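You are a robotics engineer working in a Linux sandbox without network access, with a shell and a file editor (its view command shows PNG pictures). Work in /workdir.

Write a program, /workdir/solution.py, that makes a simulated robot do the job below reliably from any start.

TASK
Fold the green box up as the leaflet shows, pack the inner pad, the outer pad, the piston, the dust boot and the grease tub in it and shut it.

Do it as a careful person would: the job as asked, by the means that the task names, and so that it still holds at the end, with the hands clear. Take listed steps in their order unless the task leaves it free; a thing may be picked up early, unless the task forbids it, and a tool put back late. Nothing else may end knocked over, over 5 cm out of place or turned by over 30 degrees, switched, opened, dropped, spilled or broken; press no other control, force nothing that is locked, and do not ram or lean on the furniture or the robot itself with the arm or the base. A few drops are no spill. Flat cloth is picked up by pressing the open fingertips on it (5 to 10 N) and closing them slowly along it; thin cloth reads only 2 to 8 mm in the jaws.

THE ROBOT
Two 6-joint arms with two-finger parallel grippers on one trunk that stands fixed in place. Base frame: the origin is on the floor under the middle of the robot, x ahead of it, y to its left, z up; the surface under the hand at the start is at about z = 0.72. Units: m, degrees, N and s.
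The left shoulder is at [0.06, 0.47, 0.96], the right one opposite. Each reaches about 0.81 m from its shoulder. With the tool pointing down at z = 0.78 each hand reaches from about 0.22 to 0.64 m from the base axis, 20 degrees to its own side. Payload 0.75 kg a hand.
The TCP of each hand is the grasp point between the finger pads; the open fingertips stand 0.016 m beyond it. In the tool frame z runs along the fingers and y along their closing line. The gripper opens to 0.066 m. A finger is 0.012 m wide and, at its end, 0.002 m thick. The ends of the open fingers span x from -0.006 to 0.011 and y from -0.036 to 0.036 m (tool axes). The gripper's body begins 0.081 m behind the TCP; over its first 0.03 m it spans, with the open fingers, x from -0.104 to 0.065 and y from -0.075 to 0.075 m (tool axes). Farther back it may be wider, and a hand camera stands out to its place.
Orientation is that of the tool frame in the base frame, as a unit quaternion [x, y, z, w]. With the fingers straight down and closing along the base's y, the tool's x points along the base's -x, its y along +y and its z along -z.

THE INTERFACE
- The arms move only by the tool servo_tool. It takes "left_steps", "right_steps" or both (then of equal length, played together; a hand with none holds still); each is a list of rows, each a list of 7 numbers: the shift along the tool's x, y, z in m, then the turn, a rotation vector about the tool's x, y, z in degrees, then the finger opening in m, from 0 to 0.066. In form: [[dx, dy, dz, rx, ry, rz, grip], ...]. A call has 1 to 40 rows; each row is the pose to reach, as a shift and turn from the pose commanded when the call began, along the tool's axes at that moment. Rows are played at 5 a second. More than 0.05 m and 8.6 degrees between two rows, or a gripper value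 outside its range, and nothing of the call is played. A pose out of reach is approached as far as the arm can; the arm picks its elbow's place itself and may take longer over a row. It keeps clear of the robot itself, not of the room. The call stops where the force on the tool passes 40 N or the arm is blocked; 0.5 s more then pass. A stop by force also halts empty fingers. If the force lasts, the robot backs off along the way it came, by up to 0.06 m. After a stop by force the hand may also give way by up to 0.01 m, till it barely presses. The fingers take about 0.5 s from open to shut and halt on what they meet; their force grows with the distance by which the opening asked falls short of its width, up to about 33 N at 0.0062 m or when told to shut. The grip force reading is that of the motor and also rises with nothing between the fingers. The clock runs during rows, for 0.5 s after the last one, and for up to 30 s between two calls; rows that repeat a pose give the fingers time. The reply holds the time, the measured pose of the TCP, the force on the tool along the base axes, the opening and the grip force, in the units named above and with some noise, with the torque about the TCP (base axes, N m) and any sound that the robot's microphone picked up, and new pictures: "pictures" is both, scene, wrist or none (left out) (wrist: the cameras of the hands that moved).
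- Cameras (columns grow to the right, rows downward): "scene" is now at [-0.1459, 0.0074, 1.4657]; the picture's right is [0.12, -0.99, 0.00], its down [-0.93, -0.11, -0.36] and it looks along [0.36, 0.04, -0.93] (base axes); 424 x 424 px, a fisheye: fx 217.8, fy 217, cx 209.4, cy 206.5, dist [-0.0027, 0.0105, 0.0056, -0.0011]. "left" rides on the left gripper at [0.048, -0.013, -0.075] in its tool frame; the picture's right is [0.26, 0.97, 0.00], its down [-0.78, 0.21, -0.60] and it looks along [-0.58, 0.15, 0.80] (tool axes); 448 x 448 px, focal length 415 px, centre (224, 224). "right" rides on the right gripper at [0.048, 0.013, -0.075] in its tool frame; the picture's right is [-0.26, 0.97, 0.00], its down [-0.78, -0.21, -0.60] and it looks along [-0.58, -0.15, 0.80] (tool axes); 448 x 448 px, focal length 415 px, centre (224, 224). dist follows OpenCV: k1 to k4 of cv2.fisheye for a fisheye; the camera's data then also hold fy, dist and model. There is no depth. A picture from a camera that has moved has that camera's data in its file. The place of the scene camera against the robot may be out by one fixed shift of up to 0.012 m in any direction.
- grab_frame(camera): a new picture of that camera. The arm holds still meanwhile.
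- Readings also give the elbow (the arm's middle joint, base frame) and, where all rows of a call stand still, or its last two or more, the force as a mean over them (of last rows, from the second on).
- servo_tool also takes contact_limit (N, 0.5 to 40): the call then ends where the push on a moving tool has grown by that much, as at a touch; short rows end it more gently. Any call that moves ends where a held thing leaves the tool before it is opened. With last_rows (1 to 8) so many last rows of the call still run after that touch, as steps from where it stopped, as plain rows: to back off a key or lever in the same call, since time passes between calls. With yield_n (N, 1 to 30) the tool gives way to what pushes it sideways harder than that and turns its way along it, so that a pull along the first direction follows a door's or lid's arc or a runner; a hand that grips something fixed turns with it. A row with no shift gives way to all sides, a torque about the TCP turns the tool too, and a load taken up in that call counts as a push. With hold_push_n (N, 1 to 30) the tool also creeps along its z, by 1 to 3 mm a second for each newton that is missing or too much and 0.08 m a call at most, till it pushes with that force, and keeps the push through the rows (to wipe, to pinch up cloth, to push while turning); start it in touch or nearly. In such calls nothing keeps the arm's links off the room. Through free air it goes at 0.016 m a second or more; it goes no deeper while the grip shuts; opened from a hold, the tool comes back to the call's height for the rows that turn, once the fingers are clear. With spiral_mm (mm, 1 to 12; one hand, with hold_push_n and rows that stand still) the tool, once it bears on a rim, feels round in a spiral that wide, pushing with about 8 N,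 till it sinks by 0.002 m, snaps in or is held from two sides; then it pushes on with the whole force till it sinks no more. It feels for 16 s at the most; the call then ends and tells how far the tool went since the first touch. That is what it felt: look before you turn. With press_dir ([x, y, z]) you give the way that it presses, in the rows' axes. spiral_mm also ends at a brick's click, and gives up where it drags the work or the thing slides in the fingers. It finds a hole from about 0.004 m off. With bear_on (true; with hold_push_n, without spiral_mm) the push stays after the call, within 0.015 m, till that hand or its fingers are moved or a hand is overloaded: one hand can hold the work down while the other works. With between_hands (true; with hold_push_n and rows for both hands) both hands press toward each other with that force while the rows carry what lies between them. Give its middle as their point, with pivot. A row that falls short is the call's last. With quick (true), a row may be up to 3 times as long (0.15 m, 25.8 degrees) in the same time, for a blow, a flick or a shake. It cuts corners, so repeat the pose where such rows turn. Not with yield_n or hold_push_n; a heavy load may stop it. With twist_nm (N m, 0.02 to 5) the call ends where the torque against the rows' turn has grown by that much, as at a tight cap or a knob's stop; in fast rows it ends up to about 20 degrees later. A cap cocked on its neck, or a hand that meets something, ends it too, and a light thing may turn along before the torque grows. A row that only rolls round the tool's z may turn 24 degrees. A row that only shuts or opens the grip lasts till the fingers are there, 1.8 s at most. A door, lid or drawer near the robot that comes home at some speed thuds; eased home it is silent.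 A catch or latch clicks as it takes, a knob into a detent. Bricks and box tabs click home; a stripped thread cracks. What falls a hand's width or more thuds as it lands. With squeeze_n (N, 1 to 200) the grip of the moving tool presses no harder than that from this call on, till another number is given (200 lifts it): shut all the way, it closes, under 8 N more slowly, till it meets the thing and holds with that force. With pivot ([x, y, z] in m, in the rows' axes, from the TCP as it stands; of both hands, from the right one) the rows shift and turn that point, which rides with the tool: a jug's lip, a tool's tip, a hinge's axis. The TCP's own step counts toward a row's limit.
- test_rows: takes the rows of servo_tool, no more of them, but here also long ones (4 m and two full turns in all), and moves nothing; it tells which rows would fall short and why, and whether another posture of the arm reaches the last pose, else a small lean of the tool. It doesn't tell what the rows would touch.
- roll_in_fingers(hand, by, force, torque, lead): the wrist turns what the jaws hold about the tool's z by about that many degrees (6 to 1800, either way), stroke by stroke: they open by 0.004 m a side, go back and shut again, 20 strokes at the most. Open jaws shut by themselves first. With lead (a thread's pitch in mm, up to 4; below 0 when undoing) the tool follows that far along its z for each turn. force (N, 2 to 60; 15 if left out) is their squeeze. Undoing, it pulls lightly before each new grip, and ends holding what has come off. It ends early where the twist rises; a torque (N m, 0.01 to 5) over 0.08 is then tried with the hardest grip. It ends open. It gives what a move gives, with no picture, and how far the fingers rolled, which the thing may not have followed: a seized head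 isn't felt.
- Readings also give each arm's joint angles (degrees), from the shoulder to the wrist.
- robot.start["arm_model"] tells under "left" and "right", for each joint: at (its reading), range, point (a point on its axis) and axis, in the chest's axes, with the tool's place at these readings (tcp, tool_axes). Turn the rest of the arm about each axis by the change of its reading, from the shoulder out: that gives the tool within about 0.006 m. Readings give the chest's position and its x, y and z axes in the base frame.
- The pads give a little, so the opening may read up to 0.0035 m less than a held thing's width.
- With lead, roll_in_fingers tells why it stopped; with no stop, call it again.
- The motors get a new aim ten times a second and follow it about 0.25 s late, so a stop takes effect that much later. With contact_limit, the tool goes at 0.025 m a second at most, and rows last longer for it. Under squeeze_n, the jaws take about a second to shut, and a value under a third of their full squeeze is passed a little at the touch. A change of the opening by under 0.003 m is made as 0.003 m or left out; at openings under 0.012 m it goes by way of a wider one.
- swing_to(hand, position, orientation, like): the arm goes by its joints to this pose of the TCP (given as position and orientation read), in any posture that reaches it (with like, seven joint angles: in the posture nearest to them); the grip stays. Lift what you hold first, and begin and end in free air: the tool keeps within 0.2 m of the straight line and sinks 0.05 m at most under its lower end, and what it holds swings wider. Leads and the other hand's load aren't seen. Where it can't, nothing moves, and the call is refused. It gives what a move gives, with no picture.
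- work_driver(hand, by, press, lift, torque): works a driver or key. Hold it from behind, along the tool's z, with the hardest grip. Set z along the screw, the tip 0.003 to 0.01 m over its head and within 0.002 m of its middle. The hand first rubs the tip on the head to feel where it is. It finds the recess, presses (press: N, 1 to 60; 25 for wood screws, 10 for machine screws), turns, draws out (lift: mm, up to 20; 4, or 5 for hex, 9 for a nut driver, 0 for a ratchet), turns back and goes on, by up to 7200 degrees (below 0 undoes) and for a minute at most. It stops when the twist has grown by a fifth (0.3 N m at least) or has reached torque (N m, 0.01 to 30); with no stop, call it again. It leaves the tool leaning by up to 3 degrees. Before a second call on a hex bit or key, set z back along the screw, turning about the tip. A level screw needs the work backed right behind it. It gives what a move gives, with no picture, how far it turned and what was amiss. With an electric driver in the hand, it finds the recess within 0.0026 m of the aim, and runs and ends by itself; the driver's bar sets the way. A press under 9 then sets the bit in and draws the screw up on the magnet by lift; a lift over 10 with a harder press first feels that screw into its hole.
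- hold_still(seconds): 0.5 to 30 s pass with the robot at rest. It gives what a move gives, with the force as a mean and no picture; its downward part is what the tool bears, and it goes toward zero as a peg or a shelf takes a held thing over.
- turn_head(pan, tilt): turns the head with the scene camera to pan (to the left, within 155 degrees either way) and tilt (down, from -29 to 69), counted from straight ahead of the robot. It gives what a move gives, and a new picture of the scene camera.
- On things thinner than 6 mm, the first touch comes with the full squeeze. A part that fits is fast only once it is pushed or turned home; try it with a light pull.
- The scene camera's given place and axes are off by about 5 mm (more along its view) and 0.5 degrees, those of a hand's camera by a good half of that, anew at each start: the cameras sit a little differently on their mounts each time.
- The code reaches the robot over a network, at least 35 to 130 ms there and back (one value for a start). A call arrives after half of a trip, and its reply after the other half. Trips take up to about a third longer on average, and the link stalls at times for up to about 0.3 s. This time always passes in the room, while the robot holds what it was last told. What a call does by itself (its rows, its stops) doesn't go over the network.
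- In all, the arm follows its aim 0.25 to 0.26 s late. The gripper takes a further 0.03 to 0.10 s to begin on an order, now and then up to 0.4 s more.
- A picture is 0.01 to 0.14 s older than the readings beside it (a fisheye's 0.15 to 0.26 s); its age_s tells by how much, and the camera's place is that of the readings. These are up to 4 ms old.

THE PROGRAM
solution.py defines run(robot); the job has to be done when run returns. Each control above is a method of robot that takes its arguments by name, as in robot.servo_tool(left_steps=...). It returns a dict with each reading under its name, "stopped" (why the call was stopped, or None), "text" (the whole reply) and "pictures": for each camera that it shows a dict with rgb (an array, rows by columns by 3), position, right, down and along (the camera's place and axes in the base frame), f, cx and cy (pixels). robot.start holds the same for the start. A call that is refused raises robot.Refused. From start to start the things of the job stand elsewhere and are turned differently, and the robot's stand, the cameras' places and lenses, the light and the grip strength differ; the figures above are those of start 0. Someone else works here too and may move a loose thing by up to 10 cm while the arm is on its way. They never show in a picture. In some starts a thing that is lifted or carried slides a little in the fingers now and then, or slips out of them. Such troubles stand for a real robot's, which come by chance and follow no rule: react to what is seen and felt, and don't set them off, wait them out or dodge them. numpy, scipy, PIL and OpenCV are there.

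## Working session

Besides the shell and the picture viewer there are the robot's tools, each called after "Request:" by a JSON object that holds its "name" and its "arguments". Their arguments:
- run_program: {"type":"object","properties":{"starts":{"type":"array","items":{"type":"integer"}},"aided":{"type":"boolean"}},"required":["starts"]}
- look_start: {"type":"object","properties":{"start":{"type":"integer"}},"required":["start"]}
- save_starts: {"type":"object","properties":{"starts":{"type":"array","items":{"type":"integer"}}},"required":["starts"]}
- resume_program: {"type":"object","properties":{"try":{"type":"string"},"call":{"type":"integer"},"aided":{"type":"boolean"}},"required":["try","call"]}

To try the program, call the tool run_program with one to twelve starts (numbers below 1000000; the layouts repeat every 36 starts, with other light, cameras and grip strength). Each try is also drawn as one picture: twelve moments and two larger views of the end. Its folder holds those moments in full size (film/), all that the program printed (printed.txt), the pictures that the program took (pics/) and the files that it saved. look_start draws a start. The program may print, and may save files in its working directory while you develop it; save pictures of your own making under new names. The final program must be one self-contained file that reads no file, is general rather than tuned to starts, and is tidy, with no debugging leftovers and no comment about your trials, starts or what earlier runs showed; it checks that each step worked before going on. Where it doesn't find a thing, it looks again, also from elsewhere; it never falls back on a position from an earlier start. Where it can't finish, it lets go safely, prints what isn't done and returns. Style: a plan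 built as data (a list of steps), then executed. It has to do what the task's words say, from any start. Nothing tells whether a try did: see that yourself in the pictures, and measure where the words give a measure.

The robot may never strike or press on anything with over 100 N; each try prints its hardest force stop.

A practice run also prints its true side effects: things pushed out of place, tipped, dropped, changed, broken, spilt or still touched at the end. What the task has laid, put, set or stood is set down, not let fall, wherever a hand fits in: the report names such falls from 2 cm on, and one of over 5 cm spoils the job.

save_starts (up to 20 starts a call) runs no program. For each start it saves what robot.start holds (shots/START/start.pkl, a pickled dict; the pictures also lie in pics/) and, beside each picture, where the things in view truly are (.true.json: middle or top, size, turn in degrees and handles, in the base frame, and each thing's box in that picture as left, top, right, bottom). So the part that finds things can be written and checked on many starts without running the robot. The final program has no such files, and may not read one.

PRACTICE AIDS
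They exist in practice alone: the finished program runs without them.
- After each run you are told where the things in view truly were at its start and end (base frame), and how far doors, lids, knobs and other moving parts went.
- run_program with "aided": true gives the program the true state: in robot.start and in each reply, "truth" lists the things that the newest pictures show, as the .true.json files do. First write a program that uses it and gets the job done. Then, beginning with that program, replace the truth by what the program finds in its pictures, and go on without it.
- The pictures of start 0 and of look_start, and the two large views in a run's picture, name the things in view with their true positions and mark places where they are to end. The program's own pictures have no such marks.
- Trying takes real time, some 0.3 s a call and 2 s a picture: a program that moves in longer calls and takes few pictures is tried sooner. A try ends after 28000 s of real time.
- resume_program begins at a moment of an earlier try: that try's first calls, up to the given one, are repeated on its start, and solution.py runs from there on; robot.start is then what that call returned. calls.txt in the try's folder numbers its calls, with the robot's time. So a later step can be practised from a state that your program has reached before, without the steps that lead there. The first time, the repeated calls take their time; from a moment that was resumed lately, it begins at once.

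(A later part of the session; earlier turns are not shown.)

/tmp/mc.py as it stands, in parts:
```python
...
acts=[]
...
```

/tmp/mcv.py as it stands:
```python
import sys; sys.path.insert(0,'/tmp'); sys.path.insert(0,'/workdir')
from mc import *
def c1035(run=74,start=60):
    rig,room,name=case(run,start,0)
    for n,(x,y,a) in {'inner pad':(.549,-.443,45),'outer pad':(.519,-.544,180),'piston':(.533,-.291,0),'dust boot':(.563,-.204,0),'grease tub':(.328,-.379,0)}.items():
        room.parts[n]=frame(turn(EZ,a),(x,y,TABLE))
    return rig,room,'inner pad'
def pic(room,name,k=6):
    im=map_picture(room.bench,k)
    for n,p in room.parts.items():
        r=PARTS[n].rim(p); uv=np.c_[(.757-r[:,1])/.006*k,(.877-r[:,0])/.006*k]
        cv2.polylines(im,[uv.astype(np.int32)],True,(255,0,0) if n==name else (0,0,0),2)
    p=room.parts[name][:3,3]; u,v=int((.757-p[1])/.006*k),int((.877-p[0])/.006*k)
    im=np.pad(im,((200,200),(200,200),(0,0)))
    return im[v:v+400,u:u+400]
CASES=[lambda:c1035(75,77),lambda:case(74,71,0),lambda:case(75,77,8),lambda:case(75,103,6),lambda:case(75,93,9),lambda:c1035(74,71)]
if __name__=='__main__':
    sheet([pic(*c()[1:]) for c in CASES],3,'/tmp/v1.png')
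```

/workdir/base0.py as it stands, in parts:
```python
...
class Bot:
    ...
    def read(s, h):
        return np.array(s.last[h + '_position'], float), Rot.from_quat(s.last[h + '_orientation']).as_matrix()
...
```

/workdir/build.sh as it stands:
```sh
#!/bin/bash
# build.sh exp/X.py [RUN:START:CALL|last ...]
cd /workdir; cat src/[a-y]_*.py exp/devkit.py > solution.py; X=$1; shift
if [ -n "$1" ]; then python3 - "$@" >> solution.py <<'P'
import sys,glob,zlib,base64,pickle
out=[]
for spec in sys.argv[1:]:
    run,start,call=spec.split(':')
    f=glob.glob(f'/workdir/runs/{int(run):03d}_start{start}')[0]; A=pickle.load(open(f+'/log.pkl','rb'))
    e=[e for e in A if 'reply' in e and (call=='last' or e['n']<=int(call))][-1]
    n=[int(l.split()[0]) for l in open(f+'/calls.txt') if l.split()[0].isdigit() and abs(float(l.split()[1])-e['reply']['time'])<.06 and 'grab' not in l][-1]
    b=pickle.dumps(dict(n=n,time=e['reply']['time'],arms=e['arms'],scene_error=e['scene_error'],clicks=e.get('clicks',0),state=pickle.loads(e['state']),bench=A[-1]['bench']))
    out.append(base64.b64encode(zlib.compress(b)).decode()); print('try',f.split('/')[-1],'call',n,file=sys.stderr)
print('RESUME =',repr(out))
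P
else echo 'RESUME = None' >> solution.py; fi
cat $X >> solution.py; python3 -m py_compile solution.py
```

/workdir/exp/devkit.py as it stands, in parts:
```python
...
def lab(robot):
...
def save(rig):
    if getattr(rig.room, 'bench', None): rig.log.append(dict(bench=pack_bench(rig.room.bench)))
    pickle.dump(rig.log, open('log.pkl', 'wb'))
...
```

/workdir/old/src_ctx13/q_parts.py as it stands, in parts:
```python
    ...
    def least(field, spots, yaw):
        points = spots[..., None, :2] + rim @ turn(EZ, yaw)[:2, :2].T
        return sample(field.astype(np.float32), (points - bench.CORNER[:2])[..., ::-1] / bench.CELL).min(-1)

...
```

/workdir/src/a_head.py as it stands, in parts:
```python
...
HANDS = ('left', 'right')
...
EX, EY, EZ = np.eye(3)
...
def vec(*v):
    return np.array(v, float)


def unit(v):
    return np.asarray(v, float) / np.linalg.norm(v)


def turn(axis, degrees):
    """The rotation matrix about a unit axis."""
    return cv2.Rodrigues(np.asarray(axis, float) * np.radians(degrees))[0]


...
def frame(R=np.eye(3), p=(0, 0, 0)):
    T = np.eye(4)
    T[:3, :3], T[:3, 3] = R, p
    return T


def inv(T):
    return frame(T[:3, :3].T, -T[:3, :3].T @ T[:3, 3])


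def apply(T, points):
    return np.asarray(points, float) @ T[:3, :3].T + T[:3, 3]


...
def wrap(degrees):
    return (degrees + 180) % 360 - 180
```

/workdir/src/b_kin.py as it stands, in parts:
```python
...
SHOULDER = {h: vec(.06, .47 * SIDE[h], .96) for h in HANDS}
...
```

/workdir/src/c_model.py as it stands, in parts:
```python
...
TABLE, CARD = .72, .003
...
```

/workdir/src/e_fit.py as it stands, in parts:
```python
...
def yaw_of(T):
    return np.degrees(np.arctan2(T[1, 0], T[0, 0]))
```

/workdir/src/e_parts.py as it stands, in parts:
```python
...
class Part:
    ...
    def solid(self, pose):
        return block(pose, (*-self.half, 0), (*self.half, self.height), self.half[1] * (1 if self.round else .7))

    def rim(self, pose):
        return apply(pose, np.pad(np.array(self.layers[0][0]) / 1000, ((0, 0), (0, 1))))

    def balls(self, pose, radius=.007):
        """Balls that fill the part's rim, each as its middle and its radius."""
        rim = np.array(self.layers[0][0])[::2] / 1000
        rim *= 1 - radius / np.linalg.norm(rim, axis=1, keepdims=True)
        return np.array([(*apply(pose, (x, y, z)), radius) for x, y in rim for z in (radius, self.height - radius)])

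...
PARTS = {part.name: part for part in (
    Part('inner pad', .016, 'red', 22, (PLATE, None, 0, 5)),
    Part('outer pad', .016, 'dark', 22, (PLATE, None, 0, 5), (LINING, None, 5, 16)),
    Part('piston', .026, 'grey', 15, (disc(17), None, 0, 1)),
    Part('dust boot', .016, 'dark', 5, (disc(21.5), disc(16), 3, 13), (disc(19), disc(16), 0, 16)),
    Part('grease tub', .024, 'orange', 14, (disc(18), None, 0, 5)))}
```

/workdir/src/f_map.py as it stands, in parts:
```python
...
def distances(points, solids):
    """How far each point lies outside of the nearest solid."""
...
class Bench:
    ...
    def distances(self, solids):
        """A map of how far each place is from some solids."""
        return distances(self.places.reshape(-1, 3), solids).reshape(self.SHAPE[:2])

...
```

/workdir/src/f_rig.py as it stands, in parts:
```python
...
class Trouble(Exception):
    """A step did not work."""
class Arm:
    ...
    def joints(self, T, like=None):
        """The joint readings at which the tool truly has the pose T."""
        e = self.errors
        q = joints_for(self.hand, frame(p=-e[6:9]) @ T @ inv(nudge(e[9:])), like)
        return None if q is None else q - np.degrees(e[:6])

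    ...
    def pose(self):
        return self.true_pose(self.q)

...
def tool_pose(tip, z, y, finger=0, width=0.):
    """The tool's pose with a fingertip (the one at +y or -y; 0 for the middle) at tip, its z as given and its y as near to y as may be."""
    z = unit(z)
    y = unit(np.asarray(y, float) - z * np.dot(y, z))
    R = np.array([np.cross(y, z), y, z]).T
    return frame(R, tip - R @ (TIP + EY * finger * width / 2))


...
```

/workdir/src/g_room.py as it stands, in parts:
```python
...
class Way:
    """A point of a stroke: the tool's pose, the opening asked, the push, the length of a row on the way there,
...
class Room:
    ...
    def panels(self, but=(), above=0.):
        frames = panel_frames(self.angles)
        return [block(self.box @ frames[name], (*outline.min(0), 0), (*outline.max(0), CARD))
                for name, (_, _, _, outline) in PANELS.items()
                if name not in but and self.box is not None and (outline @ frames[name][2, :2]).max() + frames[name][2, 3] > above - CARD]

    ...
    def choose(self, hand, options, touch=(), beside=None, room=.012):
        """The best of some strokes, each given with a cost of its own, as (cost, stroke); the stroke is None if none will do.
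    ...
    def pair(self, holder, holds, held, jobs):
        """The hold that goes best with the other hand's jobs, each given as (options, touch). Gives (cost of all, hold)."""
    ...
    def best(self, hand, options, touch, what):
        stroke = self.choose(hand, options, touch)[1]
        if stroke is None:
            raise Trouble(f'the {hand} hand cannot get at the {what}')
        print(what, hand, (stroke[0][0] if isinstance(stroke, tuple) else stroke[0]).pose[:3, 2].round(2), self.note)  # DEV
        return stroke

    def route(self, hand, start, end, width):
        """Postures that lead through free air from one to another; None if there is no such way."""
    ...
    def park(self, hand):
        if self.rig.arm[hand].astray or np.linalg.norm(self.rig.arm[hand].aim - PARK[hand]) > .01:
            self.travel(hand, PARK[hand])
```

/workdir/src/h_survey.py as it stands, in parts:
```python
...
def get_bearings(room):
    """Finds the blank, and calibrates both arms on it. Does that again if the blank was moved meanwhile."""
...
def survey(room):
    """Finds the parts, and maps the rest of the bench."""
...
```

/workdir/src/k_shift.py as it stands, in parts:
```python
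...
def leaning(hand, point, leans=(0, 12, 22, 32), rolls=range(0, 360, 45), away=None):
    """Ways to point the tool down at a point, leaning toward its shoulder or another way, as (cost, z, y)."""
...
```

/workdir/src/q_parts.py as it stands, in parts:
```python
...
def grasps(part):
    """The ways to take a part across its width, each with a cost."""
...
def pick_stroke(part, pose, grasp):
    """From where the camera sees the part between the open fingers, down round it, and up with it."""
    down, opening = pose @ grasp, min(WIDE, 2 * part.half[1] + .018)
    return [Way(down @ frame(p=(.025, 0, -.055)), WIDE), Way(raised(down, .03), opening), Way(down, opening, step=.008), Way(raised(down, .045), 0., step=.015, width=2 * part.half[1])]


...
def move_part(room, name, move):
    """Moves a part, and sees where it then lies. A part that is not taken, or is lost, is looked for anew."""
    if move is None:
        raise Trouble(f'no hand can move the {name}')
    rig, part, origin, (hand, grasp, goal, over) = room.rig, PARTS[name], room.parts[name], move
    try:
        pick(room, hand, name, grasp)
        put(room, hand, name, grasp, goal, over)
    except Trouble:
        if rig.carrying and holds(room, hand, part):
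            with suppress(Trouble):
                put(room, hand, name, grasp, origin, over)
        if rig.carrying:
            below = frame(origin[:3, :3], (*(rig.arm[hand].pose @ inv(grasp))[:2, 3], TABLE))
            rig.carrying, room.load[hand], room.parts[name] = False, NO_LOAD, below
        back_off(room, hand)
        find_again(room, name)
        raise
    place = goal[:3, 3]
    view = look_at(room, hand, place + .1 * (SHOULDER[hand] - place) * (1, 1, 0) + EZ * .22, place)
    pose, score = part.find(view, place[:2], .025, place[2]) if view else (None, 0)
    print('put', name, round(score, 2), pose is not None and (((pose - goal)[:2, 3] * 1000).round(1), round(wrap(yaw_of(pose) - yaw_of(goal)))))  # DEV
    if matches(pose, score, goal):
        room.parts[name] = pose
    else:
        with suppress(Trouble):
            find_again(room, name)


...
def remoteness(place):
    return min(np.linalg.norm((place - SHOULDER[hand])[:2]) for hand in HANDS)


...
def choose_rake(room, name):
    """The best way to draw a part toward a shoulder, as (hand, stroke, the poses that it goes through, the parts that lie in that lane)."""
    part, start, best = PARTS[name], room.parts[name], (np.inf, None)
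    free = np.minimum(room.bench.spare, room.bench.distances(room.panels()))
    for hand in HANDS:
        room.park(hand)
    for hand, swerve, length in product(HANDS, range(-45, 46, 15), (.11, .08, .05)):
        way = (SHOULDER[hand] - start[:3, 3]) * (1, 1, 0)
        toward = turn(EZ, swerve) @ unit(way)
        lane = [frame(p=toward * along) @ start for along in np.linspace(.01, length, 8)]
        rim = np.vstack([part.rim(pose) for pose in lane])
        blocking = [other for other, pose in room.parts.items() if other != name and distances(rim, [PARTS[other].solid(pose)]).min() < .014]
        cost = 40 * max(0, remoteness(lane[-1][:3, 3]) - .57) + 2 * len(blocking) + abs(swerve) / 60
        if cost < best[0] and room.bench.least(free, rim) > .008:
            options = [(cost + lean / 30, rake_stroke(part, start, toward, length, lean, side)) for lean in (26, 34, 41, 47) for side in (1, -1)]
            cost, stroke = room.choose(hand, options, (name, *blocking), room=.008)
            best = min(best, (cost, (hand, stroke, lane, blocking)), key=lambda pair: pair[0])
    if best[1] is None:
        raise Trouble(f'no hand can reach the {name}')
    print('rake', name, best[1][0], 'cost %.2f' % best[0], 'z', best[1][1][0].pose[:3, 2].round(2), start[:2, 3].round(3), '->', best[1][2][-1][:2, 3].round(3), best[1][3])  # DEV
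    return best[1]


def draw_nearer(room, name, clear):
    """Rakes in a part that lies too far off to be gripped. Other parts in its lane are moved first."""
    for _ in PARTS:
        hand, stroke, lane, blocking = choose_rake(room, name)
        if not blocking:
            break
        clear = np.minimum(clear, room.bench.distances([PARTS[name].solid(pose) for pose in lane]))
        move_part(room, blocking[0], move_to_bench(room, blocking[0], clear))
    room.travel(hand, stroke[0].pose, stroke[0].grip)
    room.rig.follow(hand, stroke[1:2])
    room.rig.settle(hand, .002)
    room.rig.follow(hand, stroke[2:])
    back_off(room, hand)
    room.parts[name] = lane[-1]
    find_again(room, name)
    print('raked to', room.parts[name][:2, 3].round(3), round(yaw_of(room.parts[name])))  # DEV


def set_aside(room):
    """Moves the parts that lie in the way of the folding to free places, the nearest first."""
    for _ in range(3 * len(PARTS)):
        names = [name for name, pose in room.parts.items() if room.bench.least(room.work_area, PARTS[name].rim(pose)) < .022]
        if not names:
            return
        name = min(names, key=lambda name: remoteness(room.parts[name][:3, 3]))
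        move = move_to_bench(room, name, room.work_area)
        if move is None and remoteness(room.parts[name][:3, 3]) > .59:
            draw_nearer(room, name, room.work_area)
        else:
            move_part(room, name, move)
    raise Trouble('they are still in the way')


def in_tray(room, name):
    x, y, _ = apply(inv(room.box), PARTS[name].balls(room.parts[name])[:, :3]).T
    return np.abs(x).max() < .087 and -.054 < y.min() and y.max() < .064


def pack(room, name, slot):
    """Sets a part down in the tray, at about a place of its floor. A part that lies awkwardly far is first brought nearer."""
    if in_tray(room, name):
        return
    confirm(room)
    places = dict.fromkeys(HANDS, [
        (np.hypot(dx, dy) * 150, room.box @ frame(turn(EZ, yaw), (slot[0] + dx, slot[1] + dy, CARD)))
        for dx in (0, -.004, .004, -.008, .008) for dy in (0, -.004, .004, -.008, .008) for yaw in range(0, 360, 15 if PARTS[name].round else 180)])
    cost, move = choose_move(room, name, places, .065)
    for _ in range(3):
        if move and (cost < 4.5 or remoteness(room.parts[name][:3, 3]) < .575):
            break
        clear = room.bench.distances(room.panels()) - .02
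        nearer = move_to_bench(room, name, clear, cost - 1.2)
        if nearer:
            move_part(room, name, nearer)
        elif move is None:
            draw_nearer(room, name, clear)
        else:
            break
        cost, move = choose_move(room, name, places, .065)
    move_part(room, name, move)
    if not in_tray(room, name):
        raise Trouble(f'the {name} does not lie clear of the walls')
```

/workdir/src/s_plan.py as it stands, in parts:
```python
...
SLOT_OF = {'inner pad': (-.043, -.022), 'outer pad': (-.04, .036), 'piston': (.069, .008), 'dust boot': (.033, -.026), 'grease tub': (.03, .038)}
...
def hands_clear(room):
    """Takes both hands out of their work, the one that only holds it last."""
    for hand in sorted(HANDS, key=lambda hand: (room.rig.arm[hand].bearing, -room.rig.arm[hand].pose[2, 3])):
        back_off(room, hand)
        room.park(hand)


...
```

View /tmp/v1.png

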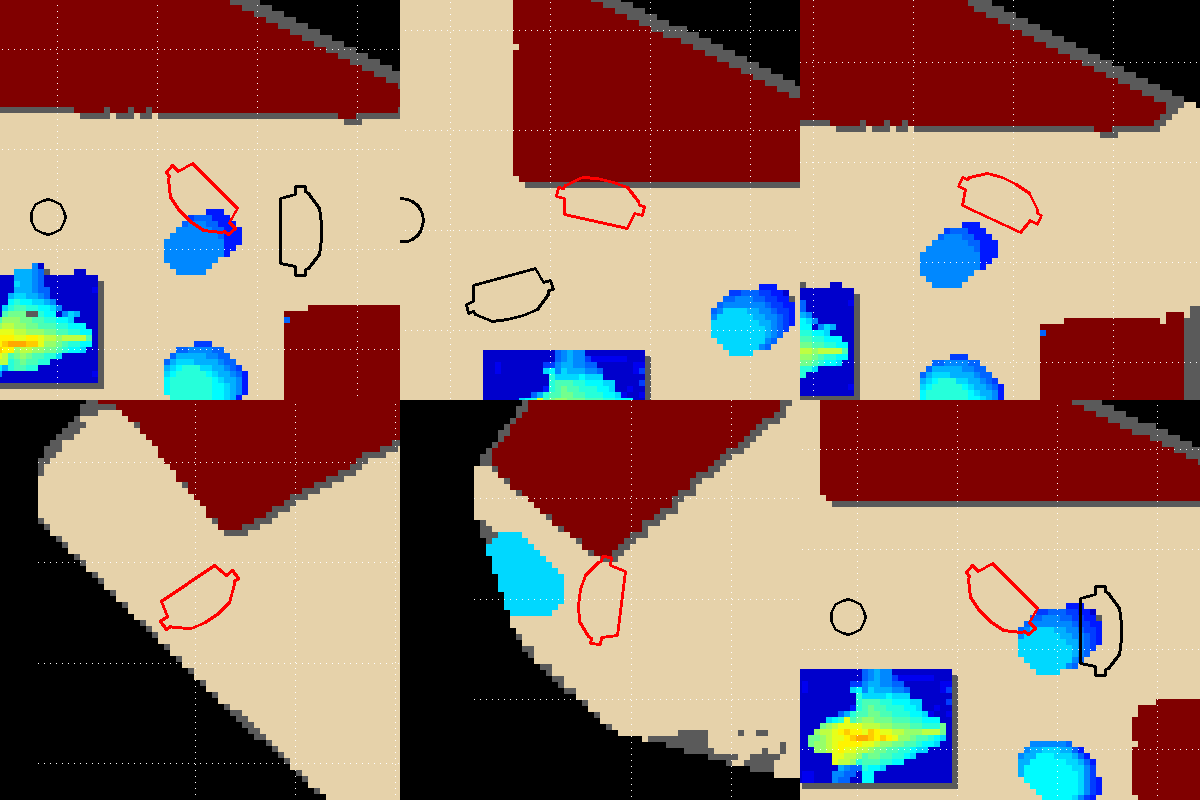

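```bash
cd /workdir && sed -n 1,128p src/k_shift.py; grep -n "def follow" -A48 src/f_rig.py | cut -c1-200; grep -n "def tool_pose" -A8 src/*.py | cut -c1-200
```

```text
# ---------------------------------------------------------------- holding and shifting the box with shut fingertips

def leaning(hand, point, leans=(0, 12, 22, 32), rolls=range(0, 360, 45), away=None):
    """Ways to point the tool down at a point, leaning toward its shoulder or another way, as (cost, z, y)."""
    away = unit((SHOULDER[hand] - point) * (1, 1, 0)) if away is None else away
    for lean in leans:
        R = turn(np.cross(EZ, away), lean)
        for roll in rolls:
            yield lean / 30, R @ -EZ, R @ turn(EZ, roll) @ away


SLIDE_SPOTS = {'right': (('inner', -.15), ('front', -.1), ('floor', -.04), ('floor', -.01), ('floor', .02)),
               'left': (('lid', .18), ('back', .1), ('floor', .04))}


def slide_once(room, goal, press, places=SLIDE_SPOTS):
    """Slides the box toward a pose, with a fingertip of each hand that has places on it. Tells whether the hands found a way to."""
    rig, start, spots, axes = room.rig, room.box, {}, {}
    flat = [name for name, T in panel_frames(room.angles).items() if T[2, 2] > .999]
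    path = [(blend(start, goal, s), height) for s, height in ((0, .07), (0, CARD), (.5, CARD), (1, CARD), (1, .07))]
    for hand in HANDS:
        room.park(hand)
    for hand in places:
        options = []
        for k, (panel, y) in enumerate(places[hand]):
            for x in (0, .05, -.05) if panel in flat else ():
                for cost, z, closing in leaning(hand, apply(path[2][0], (x, y, CARD))):
                    stroke = [Way(tool_pose(apply(box, (x, y, height)), z, closing), 0., -EZ * press, box=box) for box, height in path]
                    options.append((cost + .4 * k + abs(x) * 4, stroke))
        stroke = room.choose(hand, options, flat)[1]
        if stroke is None:
            print('no way to slide', hand)  # DEV
            return False
        room.travel(hand, stroke[0].pose, 0.)
        spots[hand], axes[hand] = apply(inv(start) @ stroke[1].pose, TIP), stroke[0].pose[:3, :3]
    confirm(room)
    pull = {h: .5 * press * unit(apply(goal, spot) - apply(start, spot) + 1e-6) for h, spot in spots.items()}

    def go(rows):
        """Each row is the share of the way, the fingertips' height, and how far they press down and pull along."""
        tracks = {}
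        for hand, R in axes.items():
            joints = [rig.arm[hand].goal]
            for s, height, _, _ in rows:
                joints.append(rig.arm[hand].joints(frame(R, apply(blend(start, goal, s), spots[hand]) + EZ * height - R @ TIP), joints[-1]))
            tracks[hand] = rig.track(hand, joints[1:], 0., [pull[hand] * along - EZ * press * down for _, _, down, along in rows])
        return rig.send(tracks)

    count = int(max(np.linalg.norm(apply(goal, p) - apply(start, p)) for p in spots.values()) / .01) + 2
    slid = go([(0, height, 0, 0) for height in (.045, .02, .01, .005, 0)] + [(0, 0, 1, 0)] * 2 + [(s, 0, 1, 1) for s in np.linspace(0, 1, count)])
    for _ in range(3):
        misses = {h: rig.arm[h].miss * (1, 1, 0) for h in spots}
        print('slide', {h: (m[:2] * 1000).round().tolist() for h, m in misses.items()})  # DEV
        if not slid or max(map(np.linalg.norm, misses.values())) < .002:
            break
        for hand, miss in misses.items():
            pull[hand] += 600 * miss * min(1, .008 / (np.linalg.norm(miss) + 1e-9))
        slid = go([(1, 0, 1, 1)] * 2)
    room.box = min((blend(start, goal, s) for s in np.linspace(0, 1, 41)),
                   key=lambda box: sum(np.linalg.norm(apply(box, spot) - apply(rig.arm[h].pose, TIP)) for h, spot in spots.items()))
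    if not (slid and go([(1, 0, 1, 0), (1, 0, .4, 0), (1, .01, 0, 0), (1, .035, 0, 0), (1, .07, 0, 0)])):
        for hand in HANDS:
            back_off(room, hand)
    return True


def drag_box(room, goal, press):
    """Draws a box that only one hand reaches a short way toward a pose, by its middle. Tells whether a hand found a way to."""
    way = goal[:3, 3] - room.box[:3, 3]
    return np.linalg.norm(way) > .04 and any(slide_once(room, frame(p=unit(way) * .035) @ room.box, press, {hand: (('floor', .04),)}) for hand in HANDS)


def slide(room, stage, within):
    """Brings the box to a stage if it is not within reach of that, and measures where it has got to."""
    goal = room.stages[stage]
    for limit, press in ((within, 10.5), (.005, 9), (.008, 9), (.012, 7.5)):
        if gap_between(room.box, goal) < limit or not (slide_once(room, goal, press) or drag_box(room, goal, press)):
            return
        room.park('right')
        inspect(room, 'left', near=('lid',) if stage == 'wings' else ('floor',))
    if gap_between(room.box, goal) > .02:
        raise Trouble('the box does not get to its place')


def finger_end(depth):
    """The corners of the last stretch of the finger at +y, from its tip."""
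    return np.array([(x, y, -up) for up in (0, depth) for x in (-.0049 - .364 * up, .0046 + .25 * up) for y in (.1 * up, .002 + .425 * up)])


def hold_options(room, hand, spots, away, force=17., backing=False, lean=24):
    """Ways to press a flat panel down at one of some spots, with the tool leaning away from the other hand's work.
    With backing, the spot is the foot of a side wall, and the fingers stand where they keep that wall from leaning in."""
    options, away = [], room.box[:3, :3] @ unit(away)
    for k, spot in enumerate(spots):
        point = apply(room.box, (*spot, CARD))
        for cost, z, y in leaning(hand, point, (lean, lean + 7, lean - 7, lean + 14), range(0, 360, 90 if backing else 45), away):
            down = over = tool_pose(point, z, y)
            if backing:
                outward = np.sign(spot[0]) * room.box[:3, 0]
                shut = np.vstack([finger_end(.046 / -z[2]) * (1, s, 1) for s in (1, -1)])
                down = frame(p=-outward * (shut @ down[:3, :3].T @ outward).max()) @ down
                over = frame(p=-outward * .018) @ down
            options.append((.3 * k + abs(cost - lean / 30) + .6 * abs(np.dot(down[:3, 0], away)),
                            [Way(raised(over, .07), 0.), Way(raised(over, .025), 0.), Way(raised(down, .008), 0., step=.012), Way(down, 0., step=.004),
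                             Way(down, 0., -EZ * force, wait=1)]))
    return options


def hold(room, hand, options, held, jobs):
    """Presses the box down in that one of some ways which leaves the other hand most room for its jobs."""
    room.park(OTHER[hand])
    stroke = room.pair(hand, options, held, jobs)[1]
    if stroke is None:
        raise Trouble('no way for both hands')
    print('pair', hand, stroke[0].pose[:3, 2].round(2))  # DEV
    room.travel(hand, stroke[0].pose, 0.)
    confirm(room)
    room.rig.follow(hand, stroke[1:])


def let_go(room, hand):
    """Ends a hold."""
    arm = room.rig.arm[hand]
    room.park(OTHER[hand])
    room.rig.follow(hand, [Way(arm.aim, arm.grip), Way(raised(arm.aim, .01), arm.grip, step=.006), Way(raised(arm.aim, .07), arm.grip)])
    room.park(hand)


187:    def follow(self, hand, stroke, **options):
188-        """Goes through the points of a stroke; the opening changes in steps that the fingers can make."""
189-        arm, rows = self.arm[hand], []
190-        before = given = arm.grip
191-        for way in stroke:
192-            joints, grips = self.line(hand, [way.pose], way.step), []
193-            for grip in np.linspace(before, way.grip, len(joints) + 1)[1:]:
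194-                if abs(grip - given) >= .003 or grip == way.grip in (0, WIDE):
195-                    given = grip
196-                grips.append(given)
197-            rows += self.track(hand, joints, grips, way.force, rows)
198-            rows += rows[-1:] * way.wait
199-            before = way.grip
200-        return self.send({hand: rows}, **options)
201-
202-    def wait(self, seconds):
203-        self.take(self.robot.hold_still(seconds=seconds))
204-
205-    def press_home(self, hand, force, seconds, most=20.):
206-        """Stays at the goal for a while, pushing along a force as hard as it takes for the fingertips to be there."""
207-        arm, way = self.arm[hand], unit(force)
208-        for _ in range(int(seconds / 1.5)):
209-            force = way * np.clip(np.dot(force + 700 * arm.miss, way), 0, most)
210-            if not self.send({hand: self.track(hand, [arm.goal], force=force) * 5}):
211-                return False
212-        return True
213-
214-    def settle(self, hand, within=.0012, tries=3):
215-        """In free air: brings the joints to their goal, and learns their friction on the way."""
216-        arm = self.arm[hand]
217-        for _ in range(tries):
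218-            miss = arm.goal - arm.q
219-            if np.linalg.norm(arm.miss) < within:
220-                break
221-            for j in np.flatnonzero(np.abs(miss) > .1):
222-                if arm.way[j]:
223-                    arm.lead[int(arm.way[j] > 0), j] += .5 * miss[j]
224-                arm.way[j] = np.sign(miss[j])
225-            self.send({hand: self.track(hand, [arm.goal])})
226-
227-    def view(self, reply, camera):
228-        """A camera's picture in a reply, with the tint that this camera has shown so far."""
229-        view, tints = View(reply['pictures'][camera]), self.tints[camera]
230-        if (tint := tint_of(view)) is not None:
231-            tints.append(tint)
232-        view.tint = np.median(tints or [view.tint], 0)
233-        return view
234-
235-    def look(self, camera):
src/f_rig.py:250:def tool_pose(tip, z, y, finger=0, width=0.):
src/f_rig.py-251-    """The tool's pose with a fingertip (the one at +y or -y; 0 for the middle) at tip, its z as given and its y as near to y as may be."""
src/f_rig.py-252-    z = unit(z)
src/f_rig.py-253-    y = unit(np.asarray(y, float) - z * np.dot(y, z))
src/f_rig.py-254-    R = np.array([np.cross(y, z), y, z]).T
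src/f_rig.py-255-    return frame(R, tip - R @ (TIP + EY * finger * width / 2))
src/f_rig.py-256-
src/f_rig.py-257-
src/f_rig.py-258-PARK = {h: tool_pose((.33, .47 * SIDE[h], 1.03), -EZ, EY) for h in HANDS}
```

```bash
cd /workdir && cat exp/full.py; grep -n "def sync" -A22 exp/devkit.py | cut -c1-220; sed -n 85,118p src/h_survey.py
```

```text
def run(robot):
    import contextlib, traceback
    with open('out.txt', 'w', buffering=1) as out, contextlib.redirect_stdout(out):
        rig, room = lab(robot)
        try:
            if carry_out(room, getattr(room, 'step', 0)) < len(PLAN): print('GAVE UP')
            hands_clear(room); rig.look('scene'); rig.wait(.5); sync(rig, room, 'END')
        except Exception as e:
            traceback.print_exc(file=out)
        save(rig)
    print('step', room.step)
54:def sync(rig, room, tag='', hand=None): say(rig, tag, hand, room.box)
55-def truth_pose(truth, angles):
56-    A, B = truth_of(truth); F = panel_frames({**angles, **A}); a, b = [], []
57-    for t in truth or []:
58-        n = 'floor' if t['name'] == 'green box' else SHORT.get(t['name'][10:]) if 'now' in t else None
59-        if n and n[:4] != 'wing':
60-            o = PANELS[n][3]; a.append(apply(F[n], (*(o.min(0) + o.max(0)) / 2, CARD / 2))[:2]); b.append(t['centre'][:2])
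61-    if len(a) < 3: return None
62-    a, b = np.array(a), np.array(b); u, v = a - a.mean(0), b - b.mean(0)
63-    R = turn(EZ, np.degrees(np.arctan2((u[:, 0] * v[:, 1] - u[:, 1] * v[:, 0]).sum(), (u * v).sum())))
64-    return frame(R, (*(b.mean(0) - R[:2, :2] @ a.mean(0)), TABLE))
65-def note_fit(room, fit, shown):
66-    truth = room.rig.log[-1].get('truth'); A = truth_of(truth)[0]
67-    d = inv(room.box) @ fit.pose; T = truth_pose(truth, fit.angles); e = None if T is None else inv(T) @ fit.pose
68-    print(room.rig.robot.n, ' fit %d %.2f' % (fit.count, fit.share), 'moved %.0f %.0f %.1f' % (*d[:2, 3] * 1000, yaw_of(d)), '' if e is None else 'err %.0f %.0f %.1f' % (*e[:2, 3] * 1000, yaw_of(e)),
69-          ' '.join('%s %.0f(%.0f)%s' % (n, fit.angles[n], A.get(n, -99), '' if n in shown else '?') for n in FOLDS if n in room.unsure), '|',
70-          ' '.join('%s %.0f(%.0f)' % (n, a, A[n]) for n, a in fit.angles.items() if n in A and n not in room.unsure and abs(a - A[n]) > 3.5))


def survey_views(found):
    """The overview; then, while a part is in doubt, a view over its likeliest place, or else a further one."""
    yield from OVERVIEW
    looked = []
    for further in FURTHER_VIEWS:
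        for pose, score in map(found.get, PARTS):
            if .5 < score < CLEAR and all(np.linalg.norm(pose[:2, 3] - place) > .03 for place in looked):
                looked.append(pose[:2, 3])
                yield view_over(pose[:2, 3], .25, 1.08)
        if all(score > CLEAR for _, score in found.values()):
            return
        yield further


def survey(room):
    """Finds the parts, and maps the rest of the bench."""
    views, found = list(room.views), {name: (None, 0.) for name in PARTS}
    for hand, eye, target in survey_views(found):
        view = look_at(room, hand, vec(*eye), vec(*target, TABLE))
        if view:
            views.append(view)
            for name, part in PARTS.items():
                found[name] = max(found[name], part.find(view, target, .26), key=lambda pair: pair[1])
    print('parts', {n: (p is not None and p[:2, 3].round(3).tolist(), round(float(s), 2)) for n, (p, s) in found.items()}, len(views))  # DEV
    missing = [name for name, (_, score) in found.items() if score < LIKELY]
    if missing:
        raise Trouble('not in sight: ' + ', '.join(missing))
    room.parts = {name: pose for name, (pose, _) in found.items()}
    room.bench = Bench(views, blank_solids(room.box) + [PARTS[name].solid(pose) for name, pose in room.parts.items()])
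    room.views = []
    for hand in HANDS:
        room.park(hand)
```

```bash
cd /workdir && cat > /tmp/ed1.py <<'E'
import re
f='/workdir/src/q_parts.py'; s=open(f).read()
def rep(a,b):
    global s
    assert s.count(a)==1,(s.count(a),a); s=s.replace(a,b)
rep('''as (hand, stroke, the poses that it goes through, the parts that lie in that lane)."""''','''as (hand, stroke, the poses that it goes through, the parts in that lane), or None."""''')
rep('''    if best[1] is None:
        raise Trouble(f'no hand can reach the {name}')
    print('rake', name,''','''    if best[1]: print('rake', name,''')
rep('''def draw_nearer(room, name, clear):
    """Rakes in a part that lies too far off to be gripped. Other parts in its lane are moved first."""
    for _ in PARTS:
        hand, stroke, lane, blocking = choose_rake(room, name)
        if not blocking:
''','''def drag_stroke(spot, shift, z, y, press=8.):
    """The shut fingertips press on a spot of a part's top, and draw it along the bench."""
    def at(point, height, force=(0, 0, 0), step=.004, wait=0):
        return Way(tool_pose(point + EZ * height, z, y), 0., force, step, wait=wait)

    return [at(spot, .06, step=.025), at(spot, .012, step=.025), at(spot, 0), at(spot, 0, -EZ * press, wait=1),
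            at(spot + shift, 0, press * (.6 * unit(shift) - EZ), .006, 3), at(spot + shift, 0, wait=1), at(spot + shift, .06, step=.012)]


def choose_drag(room, name):
    """The best way to draw a flat part out from beside other things to where it can be gripped; given like a rake, or None."""
    part, start, bench = PARTS[name], room.parts[name], room.bench
    others = [PARTS[other].solid(pose) for other, pose in room.parts.items() if other != name]
    free, lanes = np.minimum(bench.spare, bench.distances(room.panels() + others)), []
    for angle, length in product(range(0, 360, 20), (.025, .045, .07, .1)):
        lane = [frame(p=turn(EZ, angle) @ EX * along) @ start for along in np.linspace(0, length, 8)]
        gaps = np.array([bench.least(free, part.rim(pose)[:, None]) for pose in lane])
        crowding = np.maximum(0, .008 - gaps).sum(1)
        if crowding[-1] == 0 and np.diff(crowding).max() < .002:
            lanes.append((60 * max(0, .04 - gaps[-1].min()) + 40 * max(0, remoteness(lane[-1][:3, 3]) - .55) + 8 * length, lane))
    for (_, lane), hand in product(sorted(lanes, key=lambda pair: pair[0])[:12], HANDS):
        spots, shift = [apply(start, (x, 0, part.height)) for x in (0, .012, -.012)], (lane[-1] - start)[:3, 3]
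        options = [(cost + k / 2, drag_stroke(spot, shift, z, y)) for k, spot in enumerate(spots) for cost, z, y in leaning(hand, spot, (0, 12, 22, 32, 41))]
        stroke = room.choose(hand, options, (name,), room=.008)[1]
        if stroke and room.choose(hand, [(cost, pick_stroke(part, lane[-1], grasp)) for cost, grasp in grasps(part)], (name,), room=.008)[1]:
            print('drag', name, hand, 'z', stroke[0].pose[:3, 2].round(2), start[:2, 3].round(3), '->', lane[-1][:2, 3].round(3))  # DEV
            return hand, stroke, lane, []
    return None


def draw_out(room, name, clear):
    """Rakes or drags a part that cannot be gripped where it lies. Other parts in its lane are moved first."""
    for _ in PARTS:
        way = choose_rake(room, name) or not PARTS[name].round and choose_drag(room, name)
        if not way:
            raise Trouble(f'no hand can reach the {name}')
        hand, stroke, lane, blocking = way
        if not blocking:
''')
rep('''        if move is None and remoteness(room.parts[name][:3, 3]) > .59:
            draw_nearer(room, name, room.work_area)''','''        if move is None:
            draw_out(room, name, room.work_area)''')
rep('''            draw_nearer(room, name, clear)''','''            draw_out(room, name, clear)''')
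rep('''def in_tray(room, name):
    x, y, _ = apply(inv(room.box), PARTS[name].balls(room.parts[name])[:, :3]).T
    return np.abs(x).max() < .087 and -.054 < y.min() and y.max() < .064
''','''def spare_in_tray(room, name, pose):
    """How much nearer to the tray's walls a part at a pose might lie; below zero if it is not clear of them."""
    x, y, _ = apply(inv(room.box), PARTS[name].balls(pose)[:, :3]).T
    return min(.087 - np.abs(x).max(), y.min() + .054, .064 - y.max())
''')
rep('''    if in_tray(room, name):
        return''','''    if spare_in_tray(room, name, room.parts[name]) > 0:
        return''')
rep('''    if not in_tray(room, name):''','''    if spare_in_tray(room, name, room.parts[name]) < 0:''')
rep('''    places = dict.fromkeys(HANDS, [
        (np.hypot(dx, dy) * 150, room.box @ frame(turn(EZ, yaw), (slot[0] + dx, slot[1] + dy, CARD)))
        for dx in (0, -.004, .004, -.008, .008) for dy in (0, -.004, .004, -.008, .008) for yaw in range(0, 360, 15 if PARTS[name].round else 180)])
''','''    poses = [(np.hypot(dx, dy) * 150, room.box @ frame(turn(EZ, yaw), (slot[0] + dx, slot[1] + dy, CARD)))
             for dx, dy in product((0, -.004, .004, -.008, .008), repeat=2) for yaw in range(0, 360, 15 if PARTS[name].round else 180)]
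    places = dict.fromkeys(HANDS, [(cost, pose) for cost, pose in poses if spare_in_tray(room, name, pose) > .002])
''')
open(f,'w').write(s)
E
python3 /tmp/ed1.py; grep -n "in_tray\|draw_nearer" src/*.py exp/full.py exp/devkit.py | cut -c1-120; cat > /tmp/t1.py <<'E'
import sys; sys.path.insert(0,'/tmp'); sys.path.insert(0,'/workdir')
from mcv import *
for k in map(int,sys.argv[1:]):
    rig,room,name=CASES[k](); t=time.time(); acts.clear()
    if k==0:
        for n in PARTS: print(n,[round(spare_in_tray(room,n,room.box@frame(turn(EZ,a),(*SLOT_OF[n],0)))*1000,1) for a in (0,180)])
    try: pack(room,name,SLOT_OF[name]); r='ok'
    except Trouble as e: r=str(e)
    print('##',k,r,acts,round(time.time()-t))
E
export OMP_NUM_THREADS=1; (python3 /tmp/t1.py 3 4 > /tmp/t1b.txt 2>&1 &); python3 /tmp/t1.py 0 1 2 5; sleep 20; cat /tmp/t1b.txt
```

```text
src/q_parts.py:274:def spare_in_tray(room, name, pose):
src/q_parts.py:282:    if spare_in_tray(room, name, room.parts[name]) > 0:
src/q_parts.py:287:    places = dict.fromkeys(HANDS, [(cost, pose) for cost, pose in poses if spare_in_tray(room, name, 
src/q_parts.py:302:    if spare_in_tray(room, name, room.parts[name]) < 0:
inner pad [np.float64(7.0), np.float64(6.9)]
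outer pad [np.float64(10.0), np.float64(9.9)]
piston [np.float64(8.0), np.float64(8.0)]
dust boot [np.float64(13.5), np.float64(13.5)]
grease tub [np.float64(15.0), np.float64(15.0)]
drag inner pad right z [ 0.21  0.01 -0.98] [ 0.549 -0.443] -> [ 0.566 -0.345]
raked to [ 0.566 -0.345] 45
inner pad right cost 4.71 z [ 0.17  0.31 -0.93] [ 0.566 -0.345] -> [ 0.297 -0.028] 180
## 0 ok ['rake:inne', 'mv:inne'] 4
## 1 no hand can reach the inner pad [] 7
drag outer pad right z [ 0.21 -0.01 -0.98] [ 0.563 -0.488] -> [ 0.571 -0.532]
raked to [ 0.571 -0.532] -115
outer pad right cost 7.31 z [ 0.17  0.11 -0.98] [ 0.571 -0.532] -> [0.308 0.03 ] 0
## 2 ok ['rake:oute', 'mv:oute'] 5
inner pad right cost 1.85 z [ 0.  0. -1.] [ 0.549 -0.443] -> [ 0.297 -0.024] 0
## 5 ok ['mv:inne'] 1
inner pad left cost 0.80 z [ 0.1  -0.14 -0.98] [0.362 0.595] -> [0.364 0.58 ] 105
inner pad left cost 1.19 z [ 0.04 -0.17 -0.98] [0.364 0.58 ] -> [0.364 0.568] 135
inner pad left cost 7.54 z [ 0.24 -0.24 -0.94] [0.364 0.568] -> [ 0.293 -0.01 ] 180
## 3 ok ['mv:inne', 'mv:inne', 'mv:inne'] 31
drag outer pad left z [ 0.  0. -1.] [0.298 0.63 ] -> [0.286 0.561]
## 4 the left hand finds no free way [] 2
```

```bash
cd /workdir && cat > /tmp/t2.py <<'E'
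import sys; sys.path.insert(0,'/tmp'); sys.path.insert(0,'/workdir')
from mcv import *
for k,hand in ((1,'right'),(4,'left')):
    rig,room,name=CASES[k](); part=PARTS[name]; start=room.parts[name]
    for h in HANDS: room.park(h)
    shift=vec(-.04,0,0) if k==1 else vec(-.012,-.069,0)
    for y0 in (0,.008,-.008):
      spot=apply(start,(0,y0,part.height)); out=[]
      for cost,z,y in leaning(hand,spot,(0,12,22,32,41)):
        st=drag_stroke(spot,shift,z,y); c,s=room.choose(hand,[(cost,st)],(name,),room=.008)
        if s: out.append((round(c,1),room.note[10:30],room.route(hand,rig.arm[hand].goal,rig.arm[hand].joints(st[0].pose),0.) is not None))
      print(k,y0,len(out),sorted(out)[:7])
    if k==1:
      for cost,z,y in list(leaning(hand,spot,(22,32,41),range(0,360,90))): print(why(room,hand,drag_stroke(spot,shift,z,y),(name,)))
E
python3 /tmp/t2.py | cut -c1-330
```

```text
1 0 0 []
1 0.008 0 []
1 -0.008 0 []
slack 14@4 [ 13.  41.  94.  -1.  23. -88.] things -10@0
slack -4@0 [ 12.  39.  82.   0.  36. 179.] things -3@0
slack 14@4 [13. 41. 94. -0. 23. 91.] things -11@2
slack 14@4 [13. 41. 93. -0. 23.  1.] things -29@2
slack -3@4 [ 13.  39. 103.  -5.   6. -84.] things 10@1
slack -4@0 [ 12.  36.  93.   0.  19. 179.] things -5@4
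slack -3@4 [ 13.  39. 103.  -3.   6.  94.] things 9@0
slack -3@4 [ 13.  39. 102.  -4.   6.   4.] things -3@0
slack -7@6 [  13.   30.  110.   39.   -2. -128.] things 0@4
slack -7@1 [ 12.  42. 100. 178.   2.   1.] things -21@4
slack -7@6 [ 13.  30. 110.  26.  -2.  64.] things 4@4
slack -7@6 [ 13.  30. 110.  42.  -2. -42.] things 9@4
4 0 0 []
4 0.008 0 []
4 -0.008 0 []
```

```bash
cd /workdir && cat > /tmp/ed2.py <<'E'
f='/workdir/src/q_parts.py'; s=open(f).read()
def rep(a,b):
    global s
    assert s.count(a)==1,(s.count(a),a); s=s.replace(a,b)
rep('''    for (_, lane), hand in product(sorted(lanes, key=lambda pair: pair[0])[:12], HANDS):
        spots, shift = [apply(start, (x, 0, part.height)) for x in (0, .012, -.012)], (lane[-1] - start)[:3, 3]
        options = [(cost + k / 2, drag_stroke(spot, shift, z, y)) for k, spot in enumerate(spots) for cost, z, y in leaning(hand, spot, (0, 12, 22, 32, 41))]
        stroke = room.choose(hand, options, (name,), room=.008)[1]
        if stroke and room.choose(hand, [(cost, pick_stroke(part, lane[-1], grasp)) for cost, grasp in grasps(part)], (name,), room=.008)[1]:
''','''    spots = [(np.hypot(x, y) * 50, apply(start, (x, y, part.height))) for x, y in product((0, .018, -.018), (0, .008, -.008))]
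    hand = min(HANDS, key=lambda hand: np.linalg.norm(SHOULDER[hand] - start[:3, 3]))
    arm, turns = room.rig.arm[hand], list(leaning(hand, start[:3, 3], (0, 12, 20, 25, 29, 34, 41)))
    for _, lane in sorted(lanes, key=lambda pair: pair[0])[:10]:
        if not room.choose(hand, [(cost, pick_stroke(part, lane[-1], grasp)) for cost, grasp in grasps(part)], (name,), room=.008)[1]:
            continue
        options = [(cost + more, drag_stroke(spot, (lane[-1] - start)[:3, 3], z, y)) for (more, spot), (cost, z, y) in product(spots, turns)]
        stroke = room.choose(hand, options, (name,), room=.008)[1]
        if stroke and room.route(hand, arm.goal, arm.joints(stroke[0].pose), max(arm.width, 0.)):
''')
rep("max(arm.width, 0.)):","arm.width):")
open(f,'w').write(s)
E
python3 /tmp/ed2.py; export OMP_NUM_THREADS=1; (python3 /tmp/t1.py 4 2 > /tmp/t1b.txt 2>&1 &); python3 /tmp/t1.py 0 1 | tail -n +6; sleep 3; cat /tmp/t1b.txt
```

```text
drag inner pad right z [ 0.21  0.01 -0.98] [ 0.549 -0.443] -> [ 0.566 -0.345]
raked to [ 0.566 -0.345] 45
inner pad right cost 4.71 z [ 0.17  0.31 -0.93] [ 0.566 -0.345] -> [ 0.297 -0.028] 180
## 0 ok ['rake:inne', 'mv:inne'] 3
drag inner pad right z [ 0.41  0.09 -0.91] [ 0.63  -0.351] -> [ 0.577 -0.396]
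raked to [ 0.577 -0.396] -102
inner pad right cost 4.13 z [ 0.14  0.15 -0.98] [ 0.577 -0.396] -> [ 0.297 -0.028] 180
## 1 ok ['rake:inne', 'mv:inne'] 3
```

```bash
cd /workdir && cat /tmp/t1b.txt; cat > exp/drag1.py <<'E'
def run(robot):
    import contextlib, traceback
    with open('out.txt', 'w', buffering=1) as out, contextlib.redirect_stdout(out):
        rig, room = lab(robot)
        try:
            get_bearings(room); survey(room)
            globals()['choose_rake'] = lambda room, name: None
            real, bench = leaning, room.bench
            for k, name in enumerate(('inner pad', 'outer pad') * 2):
                if k == 2: globals()['leaning'] = lambda hand, point, leans: real(hand, point, (25, 29, 34))
                for hand in HANDS: room.park(hand)
                before = room.parts[name]
                way = choose_drag(room, name)
                if way:
                    globals()['choose_rake'] = lambda room, name: way
                    draw_out(room, name, None)
                    print('RESULT', name, 'asked', ((way[2][-1] - before)[:2, 3] * 1000).round(), 'got', ((room.parts[name] - before)[:2, 3] * 1000).round(), 'turn', round(wrap(yaw_of(room.parts[name]) - yaw_of(before))))
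            hands_clear(room)
        except Exception as e:
            traceback.print_exc(file=out)
        save(rig)
E
./build.sh exp/drag1.py
```

```text
## 4 no hand can reach the outer pad [] 6
drag outer pad right z [ 0.21 -0.01 -0.98] [ 0.563 -0.488] -> [ 0.571 -0.532]
raked to [ 0.571 -0.532] -115
outer pad right cost 7.31 z [ 0.17  0.11 -0.98] [ 0.571 -0.532] -> [0.308 0.03 ] 0
## 2 ok ['rake:oute', 'mv:oute'] 3
```

Request:
{"name": "run_program", "arguments": {"starts": [27,12], "aided": true}}

```text
start 27: the program ran to its end; ended at 143 s after 71 calls; force stops 0; side effects: none; picture: runs/079_start27/film.png
truly, at the start (base frame, m): green box middle [0.454, 0.221, 0.721], turned 2.0 degrees; inner pad middle [0.359, -0.075, 0.728], turned -154.0 degrees; green box inside top [0.454, 0.223, 0.723], turned 2.0 degrees; outer pad middle [0.575, -0.067, 0.728], turned -42.0 degrees; piston middle [0.315, -0.158, 0.733], turned 93.0 degrees; dust boot middle [0.563, -0.204, 0.728], turned 82.0 degrees; grease tub middle [0.463, -0.042, 0.732], turned -124.0 degrees; coolant outlet middle [0.283, -0.273, 0.749], turned -90.0 degrees; green box left front ear middle [0.332, 0.114, 0.721], turned to -0.0 degrees (shut 90.0, open 0.0); green box left side middle [0.328, 0.216, 0.721], turned to 0.0 degrees (shut 90.0, open 0.0); green box front wall middle [0.457, 0.12, 0.721], turned to -0.0 degrees (shut 90.0, open 0.0); green box wall top middle [0.458, 0.093, 0.721], turned to -0.0 degrees (shut 90.0, open 0.0); green box inner wall middle [0.459, 0.066, 0.721], turned to -0.0 degrees (shut 90.0, open 0.0); new thermostat middle [0.368, -0.443, 0.745], turned -90.0 degrees; rusty thermostat middle [0.498, -0.443, 0.745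], turned -90.0 degrees; green box left back ear middle [0.325, 0.317, 0.721], turned to 0.0 degrees (shut 90.0, open 0.0)
truly, at the end (base frame, m): green box middle [0.454, 0.221, 0.721], turned 2.0 degrees; inner pad middle [0.339, -0.04, 0.728], turned -154.0 degrees; green box inside top [0.454, 0.223, 0.723], turned 2.0 degrees; outer pad middle [0.478, -0.123, 0.728], turned -41.0 degrees; piston middle [0.315, -0.158, 0.733], turned 93.0 degrees; dust boot middle [0.563, -0.204, 0.728], turned 82.0 degrees; grease tub middle [0.463, -0.042, 0.732], turned -124.0 degrees; new thermostat middle [0.368, -0.443, 0.745], turned -90.0 degrees; gold flange nut middle [0.278, -0.453, 0.725], turned -61.0 degrees; green box left lid wing middle [0.331, 0.416, 0.721], turned to 0.0 degrees (shut 90.0, open 0.0); gold flange nut middle [0.278, -0.403, 0.725], turned -61.0 degrees; rusty thermostat middle [0.498, -0.443, 0.745], turned -90.0 degrees; scrap tray middle [0.378, -0.593, 0.735], turned -90.0 degrees; green box lid flap middle [0.443, 0.508, 0.721], turned to 0.0 degrees (shut 90.0, open 0.0); green box lid middle [0.446, 0.417, 0.721], turned to 0.0 degrees (shut 90.0, open 0.0); green box left back ear middle [0.325, 0.317, 0.721], turned to 0.0 degrees (shut 90.0, open 0.0)
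truly, parts that move: green box left front ear turns from 90 (shut) to 0 (open) degrees: -0 at the start, -0 to -0 on the way, -0 at the end; green box left side turns from 90 (shut) to 0 (open) degrees: 0 at the start, 0 to 0 on the way, 0 at the end; green box front wall turns from 90 (shut) to 0 (open) degrees: -0 at the start, -0 to -0 on the way, -0 at the end; green box wall top turns from 90 (shut) to 0 (open) degrees: -0 at the start, -0 to -0 on the way, -0 at the end; green box inner wall turns from 90 (shut) to 0 (open) degrees: -0 at the start, -0 to -0 on the way, -0 at the end; green box left back ear turns from 90 (shut) to 0 (open) degrees: 0 at the start, 0 to 0 on the way, 0 at the end; green box left lid wing turns from 90 (shut) to 0 (open) degrees: 0 at the start, 0 to 0 on the way, 0 at the end; green box lid flap turns from 90 (shut) to 0 (open) degrees: 0 at the start, 0 to 0 on the way, 0 at the end

start 12: the program ran to its end; ended at 159 s after 89 calls; force stops 0; side effects: none; picture: runs/079_start12/film.png
truly, at the start (base frame, m): green box middle [0.435, 0.165, 0.721], turned 20.0 degrees; inner pad middle [0.41, -0.148, 0.728], turned -89.0 degrees; green box inside top [0.435, 0.167, 0.723], turned 20.0 degrees; outer pad middle [0.336, -0.201, 0.728], turned -106.0 degrees; piston middle [0.267, -0.22, 0.733], turned -47.0 degrees; dust boot middle [0.509, -0.085, 0.728], turned -169.0 degrees; grease tub middle [0.575, -0.176, 0.732], turned 50.0 degrees; green box left side middle [0.317, 0.122, 0.721], turned to 0.0 degrees (shut 90.0, open 0.0); green box front wall middle [0.47, 0.071, 0.721], turned to -0.0 degrees (shut 90.0, open 0.0); green box back wall middle [0.401, 0.26, 0.721], turned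 to -0.0 degrees (shut 90.0, open 0.0); green box left front ear middle [0.352, 0.026, 0.721], turned to -0.0 degrees (shut 90.0, open 0.0); green box wall top middle [0.479, 0.045, 0.721], turned to -0.0 degrees (shut 90.0, open 0.0); green box left back ear middle [0.283, 0.217, 0.721], turned to 0.0 degrees (shut 90.0, open 0.0); green box inner wall middle [0.488, 0.02, 0.721], turned to -0.0 degrees (shut 90.0, open 0.0); green box right side middle [0.553, 0.208, 0.721], turned to 0.0 degrees (shut 90.0, open 0.0); coolant outlet middle [0.283, -0.323, 0.749], turned -90.0 degrees
truly, at the end (base frame, m): green box middle [0.435, 0.165, 0.721], turned 20.0 degrees; inner pad middle [0.329, -0.099, 0.728], turned -91.0 degrees; green box inside top [0.435, 0.167, 0.723], turned 20.0 degrees; outer pad middle [0.434, -0.141, 0.728], turned -106.0 degrees; piston middle [0.267, -0.22, 0.733], turned -47.0 degrees; dust boot middle [0.509, -0.085, 0.728], turned -169.0 degrees; grease tub middle [0.575, -0.176, 0.732], turned 50.0 degrees; new thermostat middle [0.368, -0.493, 0.745], turned -90.0 degrees; green box lid flap middle [0.337, 0.435, 0.721], turned to 0.0 degrees (shut 90.0, open 0.0); rusty thermostat middle [0.498, -0.493, 0.745], turned -90.0 degrees; green box lid middle [0.368, 0.35, 0.721], turned to 0.0 degrees (shut 90.0, open 0.0); coolant outlet middle [0.283, -0.323, 0.749], turned -90.0 degrees; scrap tray middle [0.378, -0.643, 0.735], turned -90.0 degrees; green box right lid wing middle [0.476, 0.392, 0.721], turned to 0.0 degrees (shut 90.0, open 0.0); green box left lid wing middle [0.259, 0.313, 0.721], turned to 0.0 degrees (shut 90.0, open 0.0); green box back wall middle [0.401, 0.26, 0.721], turned to -0.0 degrees (shut 90.0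, open 0.0)
truly, parts that move: green box left side turns from 90 (shut) to 0 (open) degrees: 0 at the start, 0 to 0 on the way, 0 at the end; green box front wall turns from 90 (shut) to 0 (open) degrees: -0 at the start, -0 to -0 on the way, -0 at the end; green box back wall turns from 90 (shut) to 0 (open) degrees: -0 at the start, -0 to -0 on the way, -0 at the end; green box left front ear turns from 90 (shut) to 0 (open) degrees: -0 at the start, -0 to -0 on the way, -0 at the end; green box wall top turns from 90 (shut) to 0 (open) degrees: -0 at the start, -0 to -0 on the way, -0 at the end; green box left back ear turns from 90 (shut) to 0 (open) degrees: 0 at the start, 0 to 0 on the way, 0 at the end; green box inner wall turns from 90 (shut) to 0 (open) degrees: -0 at the start, -0 to -0 on the way, -0 at the end; green box right side turns from 90 (shut) to 0 (open) degrees: 0 at the start, 0 to 0 on the way, 0 at the end
```

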